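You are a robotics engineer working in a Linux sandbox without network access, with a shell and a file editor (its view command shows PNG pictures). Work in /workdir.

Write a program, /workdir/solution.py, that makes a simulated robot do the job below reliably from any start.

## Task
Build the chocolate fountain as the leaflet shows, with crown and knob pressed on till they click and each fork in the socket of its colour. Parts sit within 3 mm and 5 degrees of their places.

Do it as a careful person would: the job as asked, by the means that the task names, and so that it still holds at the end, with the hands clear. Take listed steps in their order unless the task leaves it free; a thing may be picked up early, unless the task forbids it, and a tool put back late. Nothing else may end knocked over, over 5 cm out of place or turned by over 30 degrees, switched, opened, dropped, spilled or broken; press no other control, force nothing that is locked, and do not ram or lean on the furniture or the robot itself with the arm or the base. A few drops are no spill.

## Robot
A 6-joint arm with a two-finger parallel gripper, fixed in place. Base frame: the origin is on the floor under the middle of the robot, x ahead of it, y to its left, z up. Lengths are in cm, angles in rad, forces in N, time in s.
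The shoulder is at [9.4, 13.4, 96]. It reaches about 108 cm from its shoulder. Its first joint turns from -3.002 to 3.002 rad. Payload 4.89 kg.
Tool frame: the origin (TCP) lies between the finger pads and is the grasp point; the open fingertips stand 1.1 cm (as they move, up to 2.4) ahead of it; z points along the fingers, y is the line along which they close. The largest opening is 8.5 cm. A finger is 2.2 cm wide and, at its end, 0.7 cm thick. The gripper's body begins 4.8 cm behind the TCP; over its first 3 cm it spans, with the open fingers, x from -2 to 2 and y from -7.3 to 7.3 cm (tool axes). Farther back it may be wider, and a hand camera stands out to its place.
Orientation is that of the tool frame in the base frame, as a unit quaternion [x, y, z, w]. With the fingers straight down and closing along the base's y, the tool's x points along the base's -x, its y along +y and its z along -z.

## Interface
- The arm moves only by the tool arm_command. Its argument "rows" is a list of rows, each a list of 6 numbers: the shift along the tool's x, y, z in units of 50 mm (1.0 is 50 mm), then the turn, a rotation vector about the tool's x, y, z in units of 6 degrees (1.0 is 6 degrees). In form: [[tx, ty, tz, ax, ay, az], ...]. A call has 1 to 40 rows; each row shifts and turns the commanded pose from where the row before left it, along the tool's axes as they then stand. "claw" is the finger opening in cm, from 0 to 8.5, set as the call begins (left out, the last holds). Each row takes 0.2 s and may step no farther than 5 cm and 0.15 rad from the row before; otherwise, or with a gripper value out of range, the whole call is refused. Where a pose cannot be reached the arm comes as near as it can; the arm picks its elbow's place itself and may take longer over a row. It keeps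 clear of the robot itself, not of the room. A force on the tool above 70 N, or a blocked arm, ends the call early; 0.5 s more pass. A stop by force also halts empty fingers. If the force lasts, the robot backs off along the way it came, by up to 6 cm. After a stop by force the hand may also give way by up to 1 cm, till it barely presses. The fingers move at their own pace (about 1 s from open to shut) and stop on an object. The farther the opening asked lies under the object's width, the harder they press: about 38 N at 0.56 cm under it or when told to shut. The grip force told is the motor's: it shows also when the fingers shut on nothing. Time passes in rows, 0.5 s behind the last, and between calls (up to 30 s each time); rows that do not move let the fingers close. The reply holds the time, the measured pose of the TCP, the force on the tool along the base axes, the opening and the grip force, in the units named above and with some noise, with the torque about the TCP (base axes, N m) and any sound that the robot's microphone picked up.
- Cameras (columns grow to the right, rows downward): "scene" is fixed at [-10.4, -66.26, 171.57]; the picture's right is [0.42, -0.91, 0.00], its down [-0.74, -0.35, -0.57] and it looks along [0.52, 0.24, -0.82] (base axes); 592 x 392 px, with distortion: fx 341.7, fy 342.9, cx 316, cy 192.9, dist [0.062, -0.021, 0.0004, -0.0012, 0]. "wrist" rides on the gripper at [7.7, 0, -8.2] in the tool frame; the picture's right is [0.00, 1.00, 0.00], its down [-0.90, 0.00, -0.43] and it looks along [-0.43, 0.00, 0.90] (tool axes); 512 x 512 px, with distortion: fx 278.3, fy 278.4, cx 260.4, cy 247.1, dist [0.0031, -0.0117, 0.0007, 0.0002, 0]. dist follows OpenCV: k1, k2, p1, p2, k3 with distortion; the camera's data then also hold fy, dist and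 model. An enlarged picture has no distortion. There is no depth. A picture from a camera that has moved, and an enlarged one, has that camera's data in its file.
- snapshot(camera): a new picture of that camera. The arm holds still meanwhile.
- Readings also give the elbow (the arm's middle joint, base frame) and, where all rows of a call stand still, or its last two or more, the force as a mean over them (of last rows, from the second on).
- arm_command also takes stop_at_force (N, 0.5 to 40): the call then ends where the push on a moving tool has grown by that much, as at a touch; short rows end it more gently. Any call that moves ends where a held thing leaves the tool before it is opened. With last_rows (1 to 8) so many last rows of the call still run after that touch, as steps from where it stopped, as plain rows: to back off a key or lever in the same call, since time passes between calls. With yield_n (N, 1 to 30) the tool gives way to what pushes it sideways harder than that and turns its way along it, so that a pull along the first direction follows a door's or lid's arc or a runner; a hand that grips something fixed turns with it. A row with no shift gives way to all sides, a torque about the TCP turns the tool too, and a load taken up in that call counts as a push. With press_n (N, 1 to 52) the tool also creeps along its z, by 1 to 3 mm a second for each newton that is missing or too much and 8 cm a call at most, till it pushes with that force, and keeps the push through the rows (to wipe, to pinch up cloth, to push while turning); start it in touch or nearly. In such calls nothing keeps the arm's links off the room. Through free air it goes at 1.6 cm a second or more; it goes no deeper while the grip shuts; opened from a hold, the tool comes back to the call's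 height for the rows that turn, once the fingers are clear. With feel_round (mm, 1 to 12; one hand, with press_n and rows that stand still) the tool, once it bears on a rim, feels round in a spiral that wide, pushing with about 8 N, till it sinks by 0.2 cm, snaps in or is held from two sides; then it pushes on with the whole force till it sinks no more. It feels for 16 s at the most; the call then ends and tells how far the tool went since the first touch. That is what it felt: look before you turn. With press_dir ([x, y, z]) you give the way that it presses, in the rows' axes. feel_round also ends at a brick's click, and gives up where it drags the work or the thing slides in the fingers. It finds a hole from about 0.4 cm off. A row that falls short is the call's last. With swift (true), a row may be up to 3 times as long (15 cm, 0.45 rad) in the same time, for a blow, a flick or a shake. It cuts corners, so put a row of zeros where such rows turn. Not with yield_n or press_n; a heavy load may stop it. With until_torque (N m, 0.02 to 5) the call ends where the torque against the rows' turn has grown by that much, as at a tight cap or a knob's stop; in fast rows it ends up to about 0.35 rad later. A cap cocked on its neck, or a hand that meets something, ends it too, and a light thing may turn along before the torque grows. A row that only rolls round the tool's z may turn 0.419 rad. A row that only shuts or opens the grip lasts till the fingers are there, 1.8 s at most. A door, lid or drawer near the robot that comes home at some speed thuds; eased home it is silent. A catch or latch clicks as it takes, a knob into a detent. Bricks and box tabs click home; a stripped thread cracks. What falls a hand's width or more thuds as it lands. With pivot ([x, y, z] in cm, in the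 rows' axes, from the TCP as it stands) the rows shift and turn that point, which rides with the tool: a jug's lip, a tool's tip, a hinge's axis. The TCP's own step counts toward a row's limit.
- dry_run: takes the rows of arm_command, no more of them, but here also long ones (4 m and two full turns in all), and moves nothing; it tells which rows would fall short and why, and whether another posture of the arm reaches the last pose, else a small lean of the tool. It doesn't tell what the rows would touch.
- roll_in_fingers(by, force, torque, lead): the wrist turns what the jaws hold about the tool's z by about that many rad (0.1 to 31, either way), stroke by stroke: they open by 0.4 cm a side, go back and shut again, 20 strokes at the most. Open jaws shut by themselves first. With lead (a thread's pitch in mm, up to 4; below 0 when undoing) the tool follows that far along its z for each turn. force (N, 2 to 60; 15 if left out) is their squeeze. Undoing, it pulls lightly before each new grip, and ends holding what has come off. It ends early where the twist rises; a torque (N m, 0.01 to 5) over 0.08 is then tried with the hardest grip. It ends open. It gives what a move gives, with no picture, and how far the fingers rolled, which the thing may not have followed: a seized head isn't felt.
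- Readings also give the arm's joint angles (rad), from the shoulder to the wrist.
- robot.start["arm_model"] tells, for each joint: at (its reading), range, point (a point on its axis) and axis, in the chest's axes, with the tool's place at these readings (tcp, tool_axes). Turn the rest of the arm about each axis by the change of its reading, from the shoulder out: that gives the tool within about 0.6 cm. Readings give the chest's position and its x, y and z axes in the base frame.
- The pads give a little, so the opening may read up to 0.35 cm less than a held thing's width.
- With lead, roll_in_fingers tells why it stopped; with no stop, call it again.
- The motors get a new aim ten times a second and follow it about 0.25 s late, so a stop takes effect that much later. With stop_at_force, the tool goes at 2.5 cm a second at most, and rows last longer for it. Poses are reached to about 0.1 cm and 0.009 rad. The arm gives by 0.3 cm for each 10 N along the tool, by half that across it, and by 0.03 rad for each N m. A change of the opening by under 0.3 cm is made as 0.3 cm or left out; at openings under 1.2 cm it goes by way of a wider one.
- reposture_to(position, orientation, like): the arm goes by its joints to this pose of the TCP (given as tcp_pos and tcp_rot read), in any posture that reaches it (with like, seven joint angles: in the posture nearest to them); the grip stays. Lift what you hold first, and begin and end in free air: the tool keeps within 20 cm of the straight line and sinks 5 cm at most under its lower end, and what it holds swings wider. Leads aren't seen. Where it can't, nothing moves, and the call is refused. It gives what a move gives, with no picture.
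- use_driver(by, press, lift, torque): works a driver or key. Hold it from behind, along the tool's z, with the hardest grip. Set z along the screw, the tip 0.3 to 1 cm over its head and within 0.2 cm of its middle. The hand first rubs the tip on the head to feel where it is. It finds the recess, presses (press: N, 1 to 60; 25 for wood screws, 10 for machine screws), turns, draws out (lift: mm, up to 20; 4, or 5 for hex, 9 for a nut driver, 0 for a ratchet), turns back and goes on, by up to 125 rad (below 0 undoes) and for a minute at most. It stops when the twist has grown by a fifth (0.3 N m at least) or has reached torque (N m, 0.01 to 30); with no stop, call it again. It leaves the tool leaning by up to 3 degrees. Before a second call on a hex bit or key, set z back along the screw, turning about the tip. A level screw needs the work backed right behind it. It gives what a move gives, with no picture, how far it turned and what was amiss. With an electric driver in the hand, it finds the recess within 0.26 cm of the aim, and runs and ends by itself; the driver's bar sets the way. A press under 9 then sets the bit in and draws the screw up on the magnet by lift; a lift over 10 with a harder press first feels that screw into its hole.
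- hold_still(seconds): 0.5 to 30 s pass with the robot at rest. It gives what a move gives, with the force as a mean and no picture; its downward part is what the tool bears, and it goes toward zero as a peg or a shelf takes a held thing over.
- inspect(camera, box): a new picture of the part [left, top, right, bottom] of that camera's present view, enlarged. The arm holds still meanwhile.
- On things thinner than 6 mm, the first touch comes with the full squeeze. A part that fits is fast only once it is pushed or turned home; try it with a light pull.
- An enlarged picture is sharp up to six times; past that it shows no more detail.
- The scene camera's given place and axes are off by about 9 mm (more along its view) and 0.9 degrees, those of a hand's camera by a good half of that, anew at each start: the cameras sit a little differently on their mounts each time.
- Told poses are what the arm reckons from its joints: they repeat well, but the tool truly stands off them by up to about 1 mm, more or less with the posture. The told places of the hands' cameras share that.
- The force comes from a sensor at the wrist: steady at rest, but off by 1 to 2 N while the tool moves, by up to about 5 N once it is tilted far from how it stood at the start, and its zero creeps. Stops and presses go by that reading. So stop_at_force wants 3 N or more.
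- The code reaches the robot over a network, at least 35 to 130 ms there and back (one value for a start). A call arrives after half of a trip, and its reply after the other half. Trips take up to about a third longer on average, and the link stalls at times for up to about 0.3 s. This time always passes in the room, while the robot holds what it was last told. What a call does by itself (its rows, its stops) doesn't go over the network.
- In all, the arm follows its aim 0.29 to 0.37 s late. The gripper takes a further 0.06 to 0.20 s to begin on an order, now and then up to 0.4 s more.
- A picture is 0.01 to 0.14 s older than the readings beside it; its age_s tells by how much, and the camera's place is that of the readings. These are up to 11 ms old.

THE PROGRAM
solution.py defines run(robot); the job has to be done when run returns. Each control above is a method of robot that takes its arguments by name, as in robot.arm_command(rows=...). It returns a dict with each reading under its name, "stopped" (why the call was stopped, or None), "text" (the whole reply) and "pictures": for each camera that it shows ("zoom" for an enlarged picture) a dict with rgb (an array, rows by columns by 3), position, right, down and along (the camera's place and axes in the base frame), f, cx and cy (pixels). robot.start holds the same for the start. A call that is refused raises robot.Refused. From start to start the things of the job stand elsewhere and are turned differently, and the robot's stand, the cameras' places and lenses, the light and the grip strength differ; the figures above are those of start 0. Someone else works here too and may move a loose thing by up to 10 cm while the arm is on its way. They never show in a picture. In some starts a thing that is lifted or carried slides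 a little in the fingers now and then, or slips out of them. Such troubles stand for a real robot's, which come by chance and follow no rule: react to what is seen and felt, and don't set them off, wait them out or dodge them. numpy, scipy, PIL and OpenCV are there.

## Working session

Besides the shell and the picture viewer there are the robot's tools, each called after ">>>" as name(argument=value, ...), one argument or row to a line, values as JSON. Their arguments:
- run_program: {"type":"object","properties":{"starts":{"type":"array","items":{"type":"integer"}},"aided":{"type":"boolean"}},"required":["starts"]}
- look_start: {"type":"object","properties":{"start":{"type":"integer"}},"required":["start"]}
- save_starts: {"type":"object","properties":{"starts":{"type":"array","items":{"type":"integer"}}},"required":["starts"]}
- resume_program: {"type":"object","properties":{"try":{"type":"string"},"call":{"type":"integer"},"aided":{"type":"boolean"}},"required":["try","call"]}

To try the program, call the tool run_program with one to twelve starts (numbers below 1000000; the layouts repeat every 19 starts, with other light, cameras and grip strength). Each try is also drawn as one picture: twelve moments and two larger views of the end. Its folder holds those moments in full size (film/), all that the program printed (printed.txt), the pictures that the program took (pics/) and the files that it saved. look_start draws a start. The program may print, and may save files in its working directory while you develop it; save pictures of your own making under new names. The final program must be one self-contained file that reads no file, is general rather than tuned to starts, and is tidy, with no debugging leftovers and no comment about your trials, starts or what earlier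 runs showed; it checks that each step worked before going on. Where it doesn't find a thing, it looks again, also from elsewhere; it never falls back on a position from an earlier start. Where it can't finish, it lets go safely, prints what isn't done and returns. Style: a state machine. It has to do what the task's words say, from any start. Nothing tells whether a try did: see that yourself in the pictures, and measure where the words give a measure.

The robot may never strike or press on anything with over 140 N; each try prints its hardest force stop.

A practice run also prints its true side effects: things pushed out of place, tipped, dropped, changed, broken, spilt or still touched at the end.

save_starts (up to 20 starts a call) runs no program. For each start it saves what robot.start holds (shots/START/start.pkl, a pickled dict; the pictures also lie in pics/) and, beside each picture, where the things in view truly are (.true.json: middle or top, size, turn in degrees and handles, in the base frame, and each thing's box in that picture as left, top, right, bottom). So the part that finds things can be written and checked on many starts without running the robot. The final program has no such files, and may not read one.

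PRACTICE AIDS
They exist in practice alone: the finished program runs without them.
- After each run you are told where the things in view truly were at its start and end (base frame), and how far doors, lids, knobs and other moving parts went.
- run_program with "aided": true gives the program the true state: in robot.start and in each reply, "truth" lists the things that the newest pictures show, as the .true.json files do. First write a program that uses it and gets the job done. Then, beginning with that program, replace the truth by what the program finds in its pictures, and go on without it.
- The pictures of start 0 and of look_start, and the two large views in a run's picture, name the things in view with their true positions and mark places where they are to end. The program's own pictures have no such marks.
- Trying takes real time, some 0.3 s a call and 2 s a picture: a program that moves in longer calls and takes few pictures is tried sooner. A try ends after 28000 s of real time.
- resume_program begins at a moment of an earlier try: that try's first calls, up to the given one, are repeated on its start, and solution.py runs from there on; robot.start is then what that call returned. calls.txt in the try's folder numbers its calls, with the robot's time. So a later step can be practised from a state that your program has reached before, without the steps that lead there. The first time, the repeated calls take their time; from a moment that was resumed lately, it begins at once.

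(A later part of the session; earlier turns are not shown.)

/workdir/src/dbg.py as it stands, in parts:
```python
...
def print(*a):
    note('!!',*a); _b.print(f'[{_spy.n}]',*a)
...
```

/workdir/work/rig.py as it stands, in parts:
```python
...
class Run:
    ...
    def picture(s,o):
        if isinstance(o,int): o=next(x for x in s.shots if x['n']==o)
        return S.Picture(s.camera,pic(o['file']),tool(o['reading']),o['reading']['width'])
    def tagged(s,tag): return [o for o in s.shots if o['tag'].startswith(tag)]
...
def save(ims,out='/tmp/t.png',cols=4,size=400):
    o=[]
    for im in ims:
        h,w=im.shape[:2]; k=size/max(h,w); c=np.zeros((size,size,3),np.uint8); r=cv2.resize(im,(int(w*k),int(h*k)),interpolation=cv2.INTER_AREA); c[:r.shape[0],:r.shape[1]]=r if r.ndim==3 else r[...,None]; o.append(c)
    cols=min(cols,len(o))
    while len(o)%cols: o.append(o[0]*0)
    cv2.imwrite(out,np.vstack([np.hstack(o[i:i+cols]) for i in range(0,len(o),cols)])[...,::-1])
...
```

>>> run_program(
  starts=[170,171,172,173,174,175,176,177,178,179,180,181],
)

```text
start 170: the program ran to its end; ended at 1167 s after 600 calls; force stops 0; side effects: none; picture: runs/040_start170/film.png
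truly, at the start (base frame, cm): fountain base middle [47.5, -48.1, 77.5], turned -140.0 degrees; fountain basin middle [68.8, -36.0, 75.7], turned -125.0 degrees; auger middle [22.2, -44.0, 81.0], turned -131.0 degrees; fountain column middle [11.4, -72.7, 81.1], turned 71.0 degrees; large tier middle [35.9, -66.6, 75.2], turned -110.0 degrees; medium tier middle [75.4, -9.2, 75.2], turned -115.0 degrees; small tier middle [92.4, -17.3, 75.2], turned -70.0 degrees; green dipping fork middle [63.4, -12.5, 76.0], turned -137.0 degrees; red dipping fork middle [60.5, -15.2, 76.0], turned -137.0 degrees; blue dipping fork middle [57.6, -17.9, 76.0], turned -137.0 degrees; yellow dipping fork middle [54.6, -20.8, 76.0], turned -137.0 degrees; fountain crown middle [65.2, -3.8, 75.1], turned -112.0 degrees; speed knob middle [46.4, -27.3, 74.9], turned -166.0 degrees; auger stand middle [22.2, -44.0, 75.2], turned -131.0 degrees
truly, at the end (base frame, cm): fountain base middle [47.5, -48.1, 77.5], turned -140.0 degrees; fountain basin middle [49.3, -50.2, 80.2], turned -141.0 degrees; auger middle [49.2, -50.2, 85.6], turned -142.0 degrees; fountain column middle [49.2, -50.3, 85.9], turned 101.0 degrees; large tier middle [49.2, -50.3, 83.8], turned -90.0 degrees; medium tier middle [49.3, -50.3, 87.0], turned -150.0 degrees; small tier middle [49.3, -50.3, 90.0], turned -103.0 degrees; green dipping fork middle [63.3, -12.6, 76.0], turned -137.0 degrees; red dipping fork middle [60.4, -15.3, 76.0], turned -137.0 degrees; blue dipping fork middle [41.0, -46.4, 76.6], turned -175.0 degrees; yellow dipping fork middle [54.5, -20.8, 76.0], turned -137.0 degrees; fountain crown middle [49.2, -50.3, 93.3], turned 168.0 degrees; speed knob middle [42.5, -42.2, 76.9],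 turned 143.0 degrees
[175] medium tier, carry: it slipped out of the fingers
[237] small tier, carry: it slipped out of the fingers
[340] blue fork, verify: it is not seen on its seat
[365] blue fork, approach: there is no way to take it
[388] blue fork, approach: there is no way to take it
[411] blue fork, approach: there is no way to take it
[434] blue fork, approach: there is no way to take it
[457] blue fork, approach: there is no way to take it
[480] blue fork, approach: there is no way to take it
[503] blue fork, approach: there is no way to take it
[526] blue fork, approach: there is no way to take it
[549] blue fork, approach: there is no way to take it
[572] blue fork, approach: there is no way to take it
[595] blue fork, approach: there is no way to take it
[600] Not done: blue fork, green fork, yellow fork, red fork.

start 171: the program ran to its end; ended at 631 s after 383 calls; force stops 0; side effects: none; picture: runs/040_start171/film.png
truly, at the start (base frame, cm): fountain base middle [48.3, -46.9, 77.5], turned 46.0 degrees; fountain basin middle [71.4, -37.4, 75.7], turned -136.0 degrees; auger middle [32.6, -62.2, 81.0], turned -110.0 degrees; fountain column middle [25.1, -51.2, 81.1], turned -26.0 degrees; large tier middle [25.1, -76.8, 75.2], turned 97.0 degrees; medium tier middle [80.1, -24.2, 75.2], turned 143.0 degrees; small tier middle [90.4, -17.3, 75.2], turned -31.0 degrees; green dipping fork middle [60.3, -12.3, 76.0], turned -114.0 degrees; red dipping fork middle [58.6, -16.0, 76.0], turned -114.0 degrees; blue dipping fork middle [57.0, -19.6, 76.0], turned -114.0 degrees; yellow dipping fork middle [55.3, -23.4, 76.0], turned -114.0 degrees; fountain crown middle [75.5, -13.3, 75.1], turned -142.0 degrees;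 speed knob middle [34.3, -32.7, 74.9], turned -149.0 degrees; fork rest middle [57.9, -18.0, 74.9], turned -114.0 degrees
truly, at the end (base frame, cm): fountain base middle [48.3, -46.9, 77.5], turned 46.0 degrees; fountain basin middle [46.4, -45.0, 80.2], turned -129.0 degrees; auger middle [46.4, -45.0, 85.6], turned 31.0 degrees; fountain column middle [46.3, -45.1, 85.9], turned 46.0 degrees; large tier middle [46.3, -45.1, 83.8], turned 123.0 degrees; medium tier middle [46.4, -45.1, 87.0], turned 110.0 degrees; small tier middle [46.3, -45.2, 90.0], turned -74.0 degrees; green dipping fork middle [57.2, -48.3, 81.7], turned -177.0 degrees; red dipping fork middle [44.8, -56.0, 81.7], turned 152.0 degrees; blue dipping fork middle [57.1, -43.1, 81.7], turned -88.0 degrees; yellow dipping fork middle [49.9, -55.8, 81.7], turned 150.0 degrees; fountain crown middle [46.3, -45.1, 93.3], turned 175.0 degrees; speed knob middle [53.9, -52.4, 76.9], turned -152.0 degrees
[39] knob, grasp: it is not where it was seen
[383] The fountain is built.

start 172: the program ran to its end; ended at 580 s after 344 calls; force stops 0; side effects: none; picture: runs/040_start172/film.png
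truly, at the start (base frame, cm): fountain base middle [50.0, -42.8, 77.5], turned 135.0 degrees; fountain basin middle [70.3, -30.1, 75.7], turned -146.0 degrees; auger middle [35.4, -52.6, 81.0], turned -118.0 degrees; fountain column middle [33.3, -37.4, 81.1], turned 40.0 degrees; large tier middle [40.9, -71.8, 75.2], turned 33.0 degrees; medium tier middle [89.8, -26.2, 75.2], turned 46.0 degrees; small tier middle [62.9, -7.7, 75.2], turned -120.0 degrees; green dipping fork middle [50.5, -14.7, 76.0], turned -136.0 degrees; red dipping fork middle [47.6, -17.5, 76.0], turned -136.0 degrees; blue dipping fork middle [44.7, -20.3, 76.0], turned -136.0 degrees; yellow dipping fork middle [41.8, -23.2, 76.0], turned -136.0 degrees; fountain crown middle [78.7, 0.3, 75.1], turned -165.0 degrees; speed knob middle [69.3, 3.3, 74.9], turned -68.0 degrees; fork rest middle [46.3, -19.1, 74.9], turned -136.0 degrees; auger stand middle [35.4, -52.6, 75.2], turned -118.0 degrees; leaflet middle [74.3, -56.1, 87.3], turned -136.0 degrees
truly, at the end (base frame, cm): fountain base middle [50.0, -42.8, 77.5], turned 135.0 degrees; fountain basin middle [48.2, -44.8, 80.2], turned -162.0 degrees; auger middle [48.1, -44.8, 85.6], turned 167.0 degrees; fountain column middle [48.1, -44.8, 85.9], turned 17.0 degrees; large tier middle [48.1, -44.8, 83.8], turned 47.0 degrees; medium tier middle [48.2, -44.8, 87.0], turned 20.0 degrees; small tier middle [48.2, -44.8, 90.0], turned -155.0 degrees; green dipping fork middle [51.6, -34.0, 81.7], turned -59.0 degrees; red dipping fork middle [58.9, -46.4, 81.7], turned -58.0 degrees; blue dipping fork middle [46.5, -33.9, 81.7], turned -49.0 degrees; yellow dipping fork middle [58.9, -41.4, 81.7], turned -64.0 degrees; fountain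 crown middle [48.1, -44.8, 93.3], turned 153.0 degrees; speed knob middle [55.6, -37.4, 76.9], turned -143.0 degrees; auger stand middle [35.4, -52.6, 75.2], turned -118.0 degrees
[344] The fountain is built.

start 173: the program ran to its end; ended at 637 s after 384 calls; force stops 0; side effects: none; picture: runs/040_start173/film.png
truly, at the start (base frame, cm): fountain base middle [54.2, -41.9, 77.5], turned -30.0 degrees; fountain basin middle [72.4, -28.2, 75.7], turned -133.0 degrees; auger middle [32.7, -46.2, 81.0], turned -114.0 degrees; fountain column middle [24.5, -57.3, 81.1], turned 165.0 degrees; large tier middle [43.1, -62.3, 75.2], turned -139.0 degrees; medium tier middle [88.0, -20.3, 75.2], turned -155.0 degrees; small tier middle [96.8, -3.2, 75.2], turned 112.0 degrees; green dipping fork middle [68.9, -9.7, 76.0], turned -133.0 degrees; red dipping fork middle [66.2, -12.6, 76.0], turned -133.0 degrees; blue dipping fork middle [63.5, -15.5, 76.0], turned -133.0 degrees; yellow dipping fork middle [60.6, -18.6, 76.0], turned -133.0 degrees; fountain crown middle [93.4, 8.4, 75.1], turned 50.0 degrees; speed knob middle [45.7, -21.6, 74.9], turned 70.0 degrees; auger stand middle [32.7, -46.2, 75.2], turned -114.0 degrees
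truly, at the end (base frame, cm): fountain base middle [54.2, -41.9, 77.5], turned -30.0 degrees; fountain basin middle [55.6, -39.6, 80.2], turned -144.0 degrees; auger middle [55.6, -39.6, 85.6], turned -14.0 degrees; fountain column middle [55.5, -39.7, 85.9], turned -148.0 degrees; large tier middle [55.6, -39.6, 83.8], turned -117.0 degrees; medium tier middle [55.5, -39.7, 87.0], turned 170.0 degrees; small tier middle [55.5, -39.6, 90.0], turned 71.0 degrees; green dipping fork middle [55.1, -50.9, 81.7], turned 166.0 degrees; red dipping fork middle [44.7, -40.9, 81.7], turned 86.0 degrees; blue dipping fork middle [60.1, -49.5, 81.7], turned 169.0 degrees; yellow dipping fork middle [46.0, -45.8, 81.7], turned 145.0 degrees; fountain crown middle [55.5, -39.7, 93.3], turned 1.0 degrees; speed knob middle [50.3, -48.7, 76.9], turned 53.0 degrees; auger stand middle [32.7, -46.2, 75.2], turned -114.0 degrees
[174] medium tier, carry: it slipped out of the fingers
[384] The fountain is built.

start 174: the program ran to its end; ended at 1223 s after 626 calls; force stops 0; side effects: none; picture: runs/040_start174/film.png
truly, at the start (base frame, cm): fountain base middle [41.3, -55.8, 77.5], turned -135.0 degrees; fountain basin middle [69.1, -46.5, 75.7], turned -113.0 degrees; auger middle [27.8, -66.3, 81.0], turned -99.0 degrees; fountain column middle [23.1, -76.0, 81.1], turned -39.0 degrees; large tier middle [50.0, -84.5, 75.2], turned 167.0 degrees; medium tier middle [83.0, -33.5, 75.2], turned -90.0 degrees; small tier middle [97.9, -24.2, 75.2], turned 2.0 degrees; green dipping fork middle [58.3, -26.5, 76.0], turned -156.0 degrees; red dipping fork middle [54.6, -28.1, 76.0], turned -156.0 degrees; blue dipping fork middle [51.0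, -29.8, 76.0], turned -156.0 degrees; yellow dipping fork middle [47.2, -31.5, 76.0], turned -156.0 degrees; fountain crown middle [67.9, -10.5, 75.1], turned 4.0 degrees; speed knob middle [80.4, -7.8, 74.9], turned 146.0 degrees; fork rest middle [52.8, -29.2, 74.9], turned -156.0 degrees
truly, at the end (base frame, cm): fountain base middle [41.4, -55.8, 77.5], turned -135.0 degrees; fountain basin middle [43.4, -57.7, 80.2], turned -137.0 degrees; fountain column middle [43.3, -57.7, 85.9], turned -12.0 degrees; large tier middle [43.3, -57.8, 83.8], turned 176.0 degrees; medium tier middle [43.4, -57.8, 87.0], turned -105.0 degrees; small tier middle [43.3, -57.8, 90.0], turned -39.0 degrees; green dipping fork middle [32.5, -54.2, 81.7], turned 42.0 degrees; red dipping fork middle [49.1, -47.9, 74.7], turned 27.0 degrees; blue dipping fork middle [32.5, -59.5, 81.7], turned 140.0 degrees; yellow dipping fork middle [39.8, -47.0, 81.7], turned -21.0 degrees; fountain crown middle [43.3, -57.7, 93.3], turned -40.0 degrees; speed knob middle [35.8, -50.3, 76.9], turned 72.0 degrees; fork rest middle [52.8, -29.2, 74.9], turned -156.0 degrees
[178] medium tier, carry: it slipped out of the fingers
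[366] red fork, carry: it slipped out of the fingers
[391] red fork, approach: there is no way to take it
[414] red fork, approach: there is no way to take it
[437] red fork, approach: there is no way to take it
[460] red fork, approach: there is no way to take it
[483] red fork, approach: there is no way to take it
[506] red fork, approach: there is no way to take it
[529] red fork, approach: there is no way to take it
[552] red fork, approach: there is no way to take it
[575] red fork, approach: there is no way to take it
[598] red fork, approach: there is no way to take it
[621] red fork, approach: there is no way to take it
[626] Not done: red fork.

start 175: the program ran to its end; ended at 614 s after 346 calls; force stops 0; side effects: none; picture: runs/040_start175/film.png
truly, at the start (base frame, cm): fountain base middle [36.4, -58.6, 77.5], turned 138.0 degrees; fountain basin middle [67.2, -45.6, 75.7], turned -133.0 degrees; auger middle [25.4, -71.4, 81.0], turned -108.0 degrees; fountain column middle [13.3, -87.7, 81.1], turned 10.0 degrees; large tier middle [34.4, -86.8, 75.2], turned 76.0 degrees; medium tier middle [85.2, -17.2, 75.2], turned 4.0 degrees; small tier middle [60.5, -20.9, 75.2], turned -81.0 degrees; green dipping fork middle [54.3, -33.8, 76.0], turned -125.0 degrees; red dipping fork middle [52.0, -37.1, 76.0], turned -125.0 degrees; blue dipping fork middle [49.7, -40.4, 76.0], turned -125.0 degrees; yellow dipping fork middle [47.3, -43.7, 76.0], turned -125.0 degrees; fountain crown middle [78.8, -38.7, 75.1], turned 50.0 degrees; speed knob middle [94.8, -51.7, 74.9], turned -169.0 degrees; auger stand middle [25.4, -71.4, 75.2], turned -108.0 degrees
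truly, at the end (base frame, cm): fountain base middle [36.4, -58.6, 77.5], turned 138.0 degrees; fountain basin middle [34.6, -60.6, 80.2], turned -145.0 degrees; auger middle [34.6, -60.6, 85.6], turned 136.0 degrees; fountain column middle [34.6, -60.7, 85.9], turned 19.0 degrees; large tier middle [34.6, -60.7, 83.8], turned 81.0 degrees; medium tier middle [34.6, -60.7, 87.0], turned -48.0 degrees; small tier middle [34.6, -60.7, 90.0], turned -123.0 degrees; green dipping fork middle [37.5, -49.8, 81.7], turned -46.0 degrees; red dipping fork middle [45.4, -61.9, 81.7], turned -97.0 degrees; blue dipping fork middle [32.3, -50.0, 81.7], turned -6.0 degrees; yellow dipping fork middle [45.2, -56.7, 81.7], turned -99.0 degrees; fountain crown middle [34.6, -60.7, 93.3], turned 17.0 degrees; speed knob middle [41.6, -52.9, 76.9], turned 178.0 degrees; fork rest middle [50.9, -38.9, 74.9], turned -125.0 degrees
[346] The fountain is built.

start 176: the program ran to its end; ended at 605 s after 352 calls; force stops 0; side effects: none; picture: runs/040_start176/film.png
truly, at the start (base frame, cm): fountain base middle [47.4, -39.4, 77.5], turned 122.0 degrees; fountain basin middle [70.8, -30.3, 75.7], turned 42.0 degrees; auger middle [28.8, -54.5, 81.0], turned -154.0 degrees; fountain column middle [18.7, -45.1, 81.1], turned 77.0 degrees; large tier middle [36.8, -66.7, 75.2], turned 5.0 degrees; medium tier middle [93.3, -19.0, 75.2], turned -35.0 degrees; small tier middle [68.3, -0.3, 75.2], turned -38.0 degrees; green dipping fork middle [63.1, -10.5, 76.0], turned -135.0 degrees; red dipping fork middle [60.2, -13.3, 76.0], turned -135.0 degrees; blue dipping fork middle [57.3, -16.1, 76.0], turned -135.0 degrees; yellow dipping fork middle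 [54.4, -19.0, 76.0], turned -135.0 degrees; fountain crown middle [79.5, -6.9, 75.1], turned -180.0 degrees; speed knob middle [102.0, -11.8, 74.9], turned -155.0 degrees; fork rest middle [58.9, -14.9, 74.9], turned -135.0 degrees
truly, at the end (base frame, cm): fountain base middle [47.4, -39.4, 77.5], turned 122.0 degrees; fountain basin middle [45.1, -40.8, 80.2], turned 14.0 degrees; auger middle [45.1, -40.8, 85.6], turned 120.0 degrees; fountain column middle [45.2, -40.9, 85.9], turned 121.0 degrees; large tier middle [45.2, -40.9, 83.8], turned 31.0 degrees; medium tier middle [45.2, -40.9, 87.0], turned -74.0 degrees; small tier middle [45.1, -40.8, 90.0], turned -86.0 degrees; green dipping fork middle [50.9, -31.1, 81.7], turned -62.0 degrees; red dipping fork middle [55.2, -44.9, 81.7], turned -161.0 degrees; blue dipping fork middle [45.9, -30.0, 81.7], turned -21.0 degrees; yellow dipping fork middle [56.3, -39.9, 81.7], turned -115.0 degrees; fountain crown middle [45.2, -40.9, 93.3], turned 143.0 degrees; speed knob middle [54.0, -35.3, 76.9], turned -162.0 degrees
[352] The fountain is built.

start 177: the program ran to its end; ended at 613 s after 347 calls; force stops 0; side effects: none; picture: runs/040_start177/film.png
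truly, at the start (base frame, cm): fountain base middle [28.6, -53.4, 77.5], turned -48.0 degrees; fountain basin middle [58.2, -43.1, 75.7], turned -132.0 degrees; auger middle [12.7, -63.0, 81.0], turned -151.0 degrees; fountain column middle [44.9, -63.4, 81.1], turned 140.0 degrees; large tier middle [36.5, -78.9, 75.2], turned -29.0 degrees; medium tier middle [64.3, -15.0, 75.2], turned 57.0 degrees; small tier middle [79.6, -5.9, 75.2], turned 9.0 degrees; green dipping fork middle [49.0, -28.5, 76.0], turned -135.0 degrees; red dipping fork middle [46.2, -31.3, 76.0], turned -135.0 degrees; blue dipping fork middle [43.4, -34.2, 76.0], turned -135.0 degrees; yellow dipping fork middle [40.5, -37.1, 76.0], turned -135.0 degrees; fountain crown middle [66.1, -27.5, 75.1], turned 54.0 degrees; speed knob middle [51.4, -18.2, 74.9], turned 71.0 degrees; fork rest middle [44.9, -32.9, 74.9], turned -135.0 degrees
truly, at the end (base frame, cm): fountain base middle [28.6, -53.4, 77.5], turned -48.0 degrees; fountain basin middle [30.7, -51.5, 80.2], turned -158.0 degrees; auger middle [30.6, -51.6, 85.6], turned -55.0 degrees; fountain column middle [30.7, -51.6, 85.9], turned 70.0 degrees; large tier middle [30.6, -51.6, 83.8], turned -26.0 degrees; medium tier middle [30.7, -51.7, 87.0], turned 10.0 degrees; small tier middle [30.6, -51.7, 90.0], turned -49.0 degrees; green dipping fork middle [26.7, -62.1, 81.7], turned 158.0 degrees; red dipping fork middle [20.0, -49.3, 81.7], turned -9.0 degrees; blue dipping fork middle [31.8, -62.3, 81.7], turned 160.0 degrees; yellow dipping fork middle [19.7, -54.4, 81.7], turned 167.0 degrees; fountain crown middle [30.7, -51.6, 93.3], turned 12.0 degrees; speed knob middle [22.8, -58.6, 76.9], turned 22.0 degrees; fork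 rest middle [45.0, -32.9, 74.9], turned -135.0 degrees
[347] The fountain is built.

start 178: the program ran to its end; ended at 569 s after 345 calls; force stops 0; side effects: none; picture: runs/040_start178/film.png
truly, at the start (base frame, cm): fountain base middle [38.7, -40.1, 77.5], turned -164.0 degrees; fountain basin middle [73.5, -24.1, 75.7], turned 138.0 degrees; auger middle [17.4, -58.1, 81.0], turned -138.0 degrees; fountain column middle [10.6, -67.6, 81.1], turned 24.0 degrees; large tier middle [28.8, -68.2, 75.2], turned 115.0 degrees; medium tier middle [90.2, -15.0, 75.2], turned 159.0 degrees; small tier middle [62.2, 1.2, 75.2], turned 44.0 degrees; green dipping fork middle [60.8, -14.5, 76.0], turned -140.0 degrees; red dipping fork middle [57.8, -17.1, 76.0], turned -140.0 degrees; blue dipping fork middle [54.8, -19.7, 76.0], turned -140.0 degrees; yellow dipping fork middle [51.6, -22.4, 76.0], turned -140.0 degrees; fountain crown middle [75.6, 4.7, 75.1], turned -35.0 degrees; speed knob middle [93.5, -2.9, 74.9], turned -173.0 degrees; auger stand middle [17.4, -58.1, 75.2], turned -138.0 degrees
truly, at the end (base frame, cm): fountain base middle [38.7, -40.1, 77.5], turned -164.0 degrees; fountain basin middle [39.5, -42.7, 80.2], turned 95.0 degrees; auger middle [39.5, -42.7, 85.6], turned -153.0 degrees; fountain column middle [39.5, -42.8, 85.9], turned 71.0 degrees; large tier middle [39.5, -42.8, 83.8], turned 131.0 degrees; medium tier middle [39.5, -42.8, 87.0], turned 115.0 degrees; small tier middle [39.5, -42.8, 90.0], turned -10.0 degrees; green dipping fork middle [31.7, -34.4, 81.7], turned -28.0 degrees; red dipping fork middle [46.1, -34.1, 81.7], turned -58.0 degrees; blue dipping fork middle [29.2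, -38.9, 81.7], turned 121.0 degrees; yellow dipping fork middle [41.8, -31.7, 81.7], turned -51.0 degrees; fountain crown middle [39.5, -42.8, 93.3], turned -93.0 degrees; speed knob middle [36.6, -32.6, 76.9], turned 173.0 degrees; leaflet middle [60.5, -55.9, 87.3], turned -137.0 degrees
[345] The fountain is built.

start 179: the program ran to its end; ended at 609 s after 379 calls; force stops 0; side effects: none; picture: runs/040_start179/film.png
truly, at the start (base frame, cm): fountain base middle [39.1, -47.6, 77.5], turned -135.0 degrees; fountain basin middle [61.7, -40.6, 75.7], turned 44.0 degrees; auger middle [21.0, -54.5, 81.0], turned -154.0 degrees; fountain column middle [49.0, -58.8, 81.1], turned 128.0 degrees; large tier middle [30.7, -70.8, 75.2], turned -61.0 degrees; medium tier middle [80.9, -29.6, 75.2], turned 153.0 degrees; small tier middle [80.5, -12.1, 75.2], turned 153.0 degrees; green dipping fork middle [53.3, -17.4, 76.0], turned -135.0 degrees; red dipping fork middle [50.5, -20.2, 76.0], turned -135.0 degrees; blue dipping fork middle [47.7, -23.1, 76.0], turned -135.0 degrees; yellow dipping fork middle [44.8, -26.0, 76.0], turned -135.0 degrees; fountain crown middle [64.9, 0.4, 75.1], turned 41.0 degrees; speed knob middle [30.3, -31.5, 74.9], turned 37.0 degrees; fork rest middle [49.2, -21.8, 74.9], turned -135.0 degrees
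truly, at the end (base frame, cm): fountain base middle [39.1, -47.6, 77.5], turned -135.0 degrees; fountain basin middle [41.1, -49.5, 80.2], turned 8.0 degrees; auger middle [41.0, -49.5, 85.6], turned -141.0 degrees; fountain column middle [41.1, -49.5, 85.9], turned 105.0 degrees; large tier middle [41.1, -49.6, 83.8], turned -45.0 degrees; medium tier middle [41.1, -49.6, 87.0], turned 117.0 degrees; small tier middle [41.1, -49.6, 90.0], turned 109.0 degrees; green dipping fork middle [30.2, -46.2, 81.7], turned 82.0 degrees; red dipping fork middle [42.8, -38.7, 81.7], turned -59.0 degrees; blue dipping fork middle [30.2, -51.3, 81.7], turned 149.0 degrees; yellow dipping fork middle [37.7, -38.7, 81.7], turned -61.0 degrees; fountain crown middle [41.1, -49.5, 93.3], turned -12.0 degrees; speed knob middle [33.6, -42.1, 76.9], turned 12.0 degrees; fork rest middle [49.2, -21.8, 74.9], turned -135.0 degrees
[70] basin, grasp: it is not where it was seen
[379] The fountain is built.

start 180: the program ran to its end; ended at 569 s after 343 calls; force stops 0; side effects: none; picture: runs/040_start180/film.png
truly, at the start (base frame, cm): fountain base middle [43.4, -51.1, 77.5], turned -138.0 degrees; fountain basin middle [70.0, -35.8, 75.7], turned -140.0 degrees; auger middle [25.8, -64.7, 81.0], turned -133.0 degrees; fountain column middle [17.4, -75.7, 81.1], turned -134.0 degrees; large tier middle [38.1, -75.3, 75.2], turned -138.0 degrees; medium tier middle [92.1, -30.3, 75.2], turned -56.0 degrees; small tier middle [84.3, -19.0, 75.2], turned 15.0 degrees; green dipping fork middle [57.6, -18.4, 76.0], turned -108.0 degrees; red dipping fork middle [56.4, -22.2, 76.0], turned -108.0 degrees; blue dipping fork middle [55.2, -26.0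, 76.0], turned -108.0 degrees; yellow dipping fork middle [53.9, -29.9, 76.0], turned -108.0 degrees; fountain crown middle [76.0, -3.5, 75.1], turned -179.0 degrees; speed knob middle [73.1, -12.7, 74.9], turned -168.0 degrees; auger stand middle [25.8, -64.7, 75.2], turned -133.0 degrees
truly, at the end (base frame, cm): fountain base middle [43.4, -51.1, 77.5], turned -138.0 degrees; fountain basin middle [45.3, -53.1, 80.2], turned -167.0 degrees; auger middle [45.3, -53.1, 85.6], turned -157.0 degrees; fountain column middle [45.3, -53.2, 85.9], turned -138.0 degrees; large tier middle [45.3, -53.1, 83.8], turned -129.0 degrees; medium tier middle [45.3, -53.2, 87.0], turned -94.0 degrees; small tier middle [45.3, -53.2, 90.0], turned -33.0 degrees; green dipping fork middle [34.6, -49.3, 81.7], turned 58.0 degrees; red dipping fork middle [47.4, -42.4, 81.7], turned -31.0 degrees; blue dipping fork middle [34.5, -54.4, 81.7], turned 138.0 degrees; yellow dipping fork middle [42.4, -42.2, 81.7], turned 6.0 degrees; fountain crown middle [45.3, -53.2, 93.3], turned 123.0 degrees; speed knob middle [38.2, -45.4, 76.9], turned 114.0 degrees; fork rest middle [56.0, -24.2, 74.9], turned -108.0 degrees
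[343] The fountain is built.

start 181: the program ran to its end; ended at 595 s after 348 calls; force stops 0; side effects: none; picture: runs/040_start181/film.png
truly, at the start (base frame, cm): fountain base middle [56.4, -48.2, 77.5], turned -129.0 degrees; fountain basin middle [79.5, -35.2, 75.7], turned -137.0 degrees; auger middle [30.1, -47.8, 81.0], turned -138.0 degrees; fountain column middle [44.7, -30.7, 81.1], turned 13.0 degrees; large tier middle [45.5, -68.6, 75.2], turned 145.0 degrees; medium tier middle [91.3, -20.5, 75.2], turned -59.0 degrees; small tier middle [107.7, -15.8, 75.2], turned 64.0 degrees; green dipping fork middle [69.9, -19.6, 76.0], turned -165.0 degrees; red dipping fork middle [66.0, -20.7, 76.0], turned -165.0 degrees; blue dipping fork middle [62.2, -21.7, 76.0], turned -165.0 degrees; yellow dipping fork middle [58.2, -22.7, 76.0], turned -165.0 degrees; fountain crown middle [86.2, 1.0, 75.1], turned -118.0 degrees; speed knob middle [79.8, -13.5, 74.9], turned 40.0 degrees; fork rest middle [64.1, -21.4, 74.9], turned -165.0 degrees
truly, at the end (base frame, cm): fountain base middle [56.4, -48.2, 77.5], turned -129.0 degrees; fountain basin middle [58.5, -49.9, 80.2], turned -157.0 degrees; auger middle [58.4, -50.0, 85.6], turned -149.0 degrees; fountain column middle [58.5, -50.0, 85.9], turned -10.0 degrees; large tier middle [58.5, -50.0, 83.8], turned 164.0 degrees; medium tier middle [58.5, -50.0, 87.0], turned -88.0 degrees; small tier middle [58.6, -50.0, 90.0], turned 25.0 degrees; green dipping fork middle [47.4, -47.6, 81.7], turned 46.0 degrees; red dipping fork middle [59.1, -39.1, 81.7], turned -24.0 degrees; blue dipping fork middle [47.8, -52.8, 81.7], turned 137.0 degrees; yellow dipping fork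 middle [54.0, -39.6, 81.7], turned 35.0 degrees; fountain crown middle [58.5, -50.0, 93.3], turned -157.0 degrees; speed knob middle [50.3, -43.3, 76.9], turned -29.0 degrees; auger stand middle [30.1, -47.8, 75.2], turned -138.0 degrees
[348] The fountain is built.
```

```bash
cd /workdir; grep -n "APPROACH BLUE" runs/040_start170/log.txt | head -2; awk '/APPROACH BLUE/{f=1} f{print; n++} n>45{exit}' runs/040_start170/log.txt | grep -v "search fallen"; echo; awk '/APPROACH RED/{f=1} f{print; n++} n>25{exit}' runs/040_start174/log.txt | grep -v "search fallen"; cat > /tmp/v.py <<'EOF'
import sys; sys.path.insert(0,'work')
from rig import *
r=Run('040_start170'); ims=[r.picture(o).rgb for o in r.tagged('grasp blue')+r.tagged('align blue')+r.tagged('verify blue')+r.tagged('search blue')[:2]+r.tagged('examine blue')[:2]]
r=Run('040_start174'); ims+=[r.picture(o).rgb for o in r.tagged('search red')[:2]+r.tagged('examine red')[:2]]
print(len(ims)); save(ims,cols=4,size=420)
EOF
python3 /tmp/v.py
```

```text
201:[313 499s] APPROACH BLUE FORK cpu 53
232:[365 590s] APPROACH BLUE FORK cpu 65
[313 499s] APPROACH BLUE FORK cpu 53
[314 499s]    plan True 27.14 tilt 34 roll [0.28, 0.78] spin -100
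[317 506s]    look blue fork 0.92 122 [57.6, -18.09, 76.0] 90.0 
[317 506s] GRASP BLUE FORK cpu 54
[318 506s]    plan True 26.97 tilt 34 roll [0.28, 0.78] spin -100
[321 511s]    look blue fork 0.94 117 [57.63, -18.15, 76.0] 90.0 
[324 516s] CARRY BLUE FORK cpu 55
[326 524s] ALIGN BLUE FORK cpu 55
[328 524s]    held blue fork 0.79 106 [38.11, -51.09, 90.95] 1.7 
[328 524s]      moved [-0.21, -0.11, 0.21]
[331 527s]    held blue fork 0.8 108 [38.13, -51.08, 87.29] 1.5 
[331 527s]      moved [-0.19, -0.12, 0.19]
[334 530s] FIT BLUE FORK cpu 56
[335 531s]     stop stopped in row 5: the force on the tool changed by as much a [37.24, -51.74, 87.59] [0.9, -0.7, 0.7] 1.29 
[336 542s]     stop stopped in row 3: it sank and bears again, or is held from t [37.77, -51.59, 84.01] [0.6, -0.5, 0.3] 1.29 
[336 542s]    lowered True [0.52, 0.17, 0.17] 1.29
[338 545s] VERIFY BLUE FORK cpu 56
[340 546s]    seated blue fork 0.44 95 [38.28, -51.14, 81.72] 0.8 
[340 546s]      off [-0.07, -0.09, 0.02]
[340 546s] !! blue fork, verify: it is not seen on its seat
[340 546s] RECOVER BLUE FORK cpu 56
[343 552s] SEARCH BLUE FORK cpu 56
[353 566s]    search blue fork 0.73 364 [41.1, -46.35, 76.0] 90.0 
[353 566s]    seated blue fork 0.3 221 [38.23, -50.95, 81.83] 0.6 
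[353 566s]      off [-0.12, 0.09, 0.13]
[353 566s]    stuck blue fork 0.0 289 [38.15, -50.92, 82.01] 0.6 
[353 566s] EXAMINE BLUE FORK cpu 64
[365 590s]    examined blue fork 0.78 413 [41.05, -46.54, 76.58] 89.0 
[365 590s] APPROACH BLUE FORK cpu 65
[365 590s] !! blue fork, approach: there is no way to take it
[365 590s] RECOVER BLUE FORK cpu 82
[367 611s] SEARCH BLUE FORK cpu 82
[376 622s]    search blue fork 0.68 294 [41.03, -46.49, 76.0] 90.0 
[376 622s]    seated blue fork 0.28 257 [38.48, -50.8, 81.59] 0.9 
[376 622s]      off [0.13, 0.24, -0.11]
[376 622s]    stuck blue fork 0.0 294 [38.26, -50.66, 81.83] 15.4 
[376 622s] EXAMINE BLUE FORK cpu 89
[388 644s]    examined blue fork 0.79 422 [41.04, -46.48, 76.59] 89.4 
[388 644s] APPROACH BLUE FORK cpu 90
[388 644s] !! blue fork, approach: there is no way to take it

[353 606s] APPROACH RED FORK cpu 58
[354 606s]    plan True 1.5 tilt 34 roll [0.46, -1.81] spin 100
[357 615s]    look red fork 0.96 122 [54.48, -28.15, 76.0] 90.0 
[357 615s] GRASP RED FORK cpu 59
[358 615s]    plan True 1.5 tilt 34 roll [0.45, -1.81] spin 100
[361 620s]    look red fork 0.94 116 [54.48, -28.16, 76.0] 90.0 
[364 624s] CARRY RED FORK cpu 60
[366 628s]     stop stopped in row 6: the held thing left the tool; the commande [51.64, -31.79, 82.21] [0.8, 0.7, 0.2] 0.0 
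[366 628s] !! red fork, carry: it slipped out of the fingers
[366 628s] RECOVER RED FORK cpu 60
[369 634s] SEARCH RED FORK cpu 60
[379 646s]    search red fork 0.73 385 [49.14, -47.6, 76.0] 90.0 
[379 646s] EXAMINE RED FORK cpu 67
[391 672s]    examined red fork 0.88 384 [49.1, -47.88, 74.67] 90.2 
[391 672s] APPROACH RED FORK cpu 69
[391 672s] !! red fork, approach: there is no way to take it
[391 672s] RECOVER RED FORK cpu 79
[393 688s] SEARCH RED FORK cpu 79
[402 698s]    search red fork 0.72 388 [48.93, -47.75, 76.0] 90.0 
[402 698s]    seated red fork 0.46 267 [45.15, -46.85, 81.68] 1.1 
13
```

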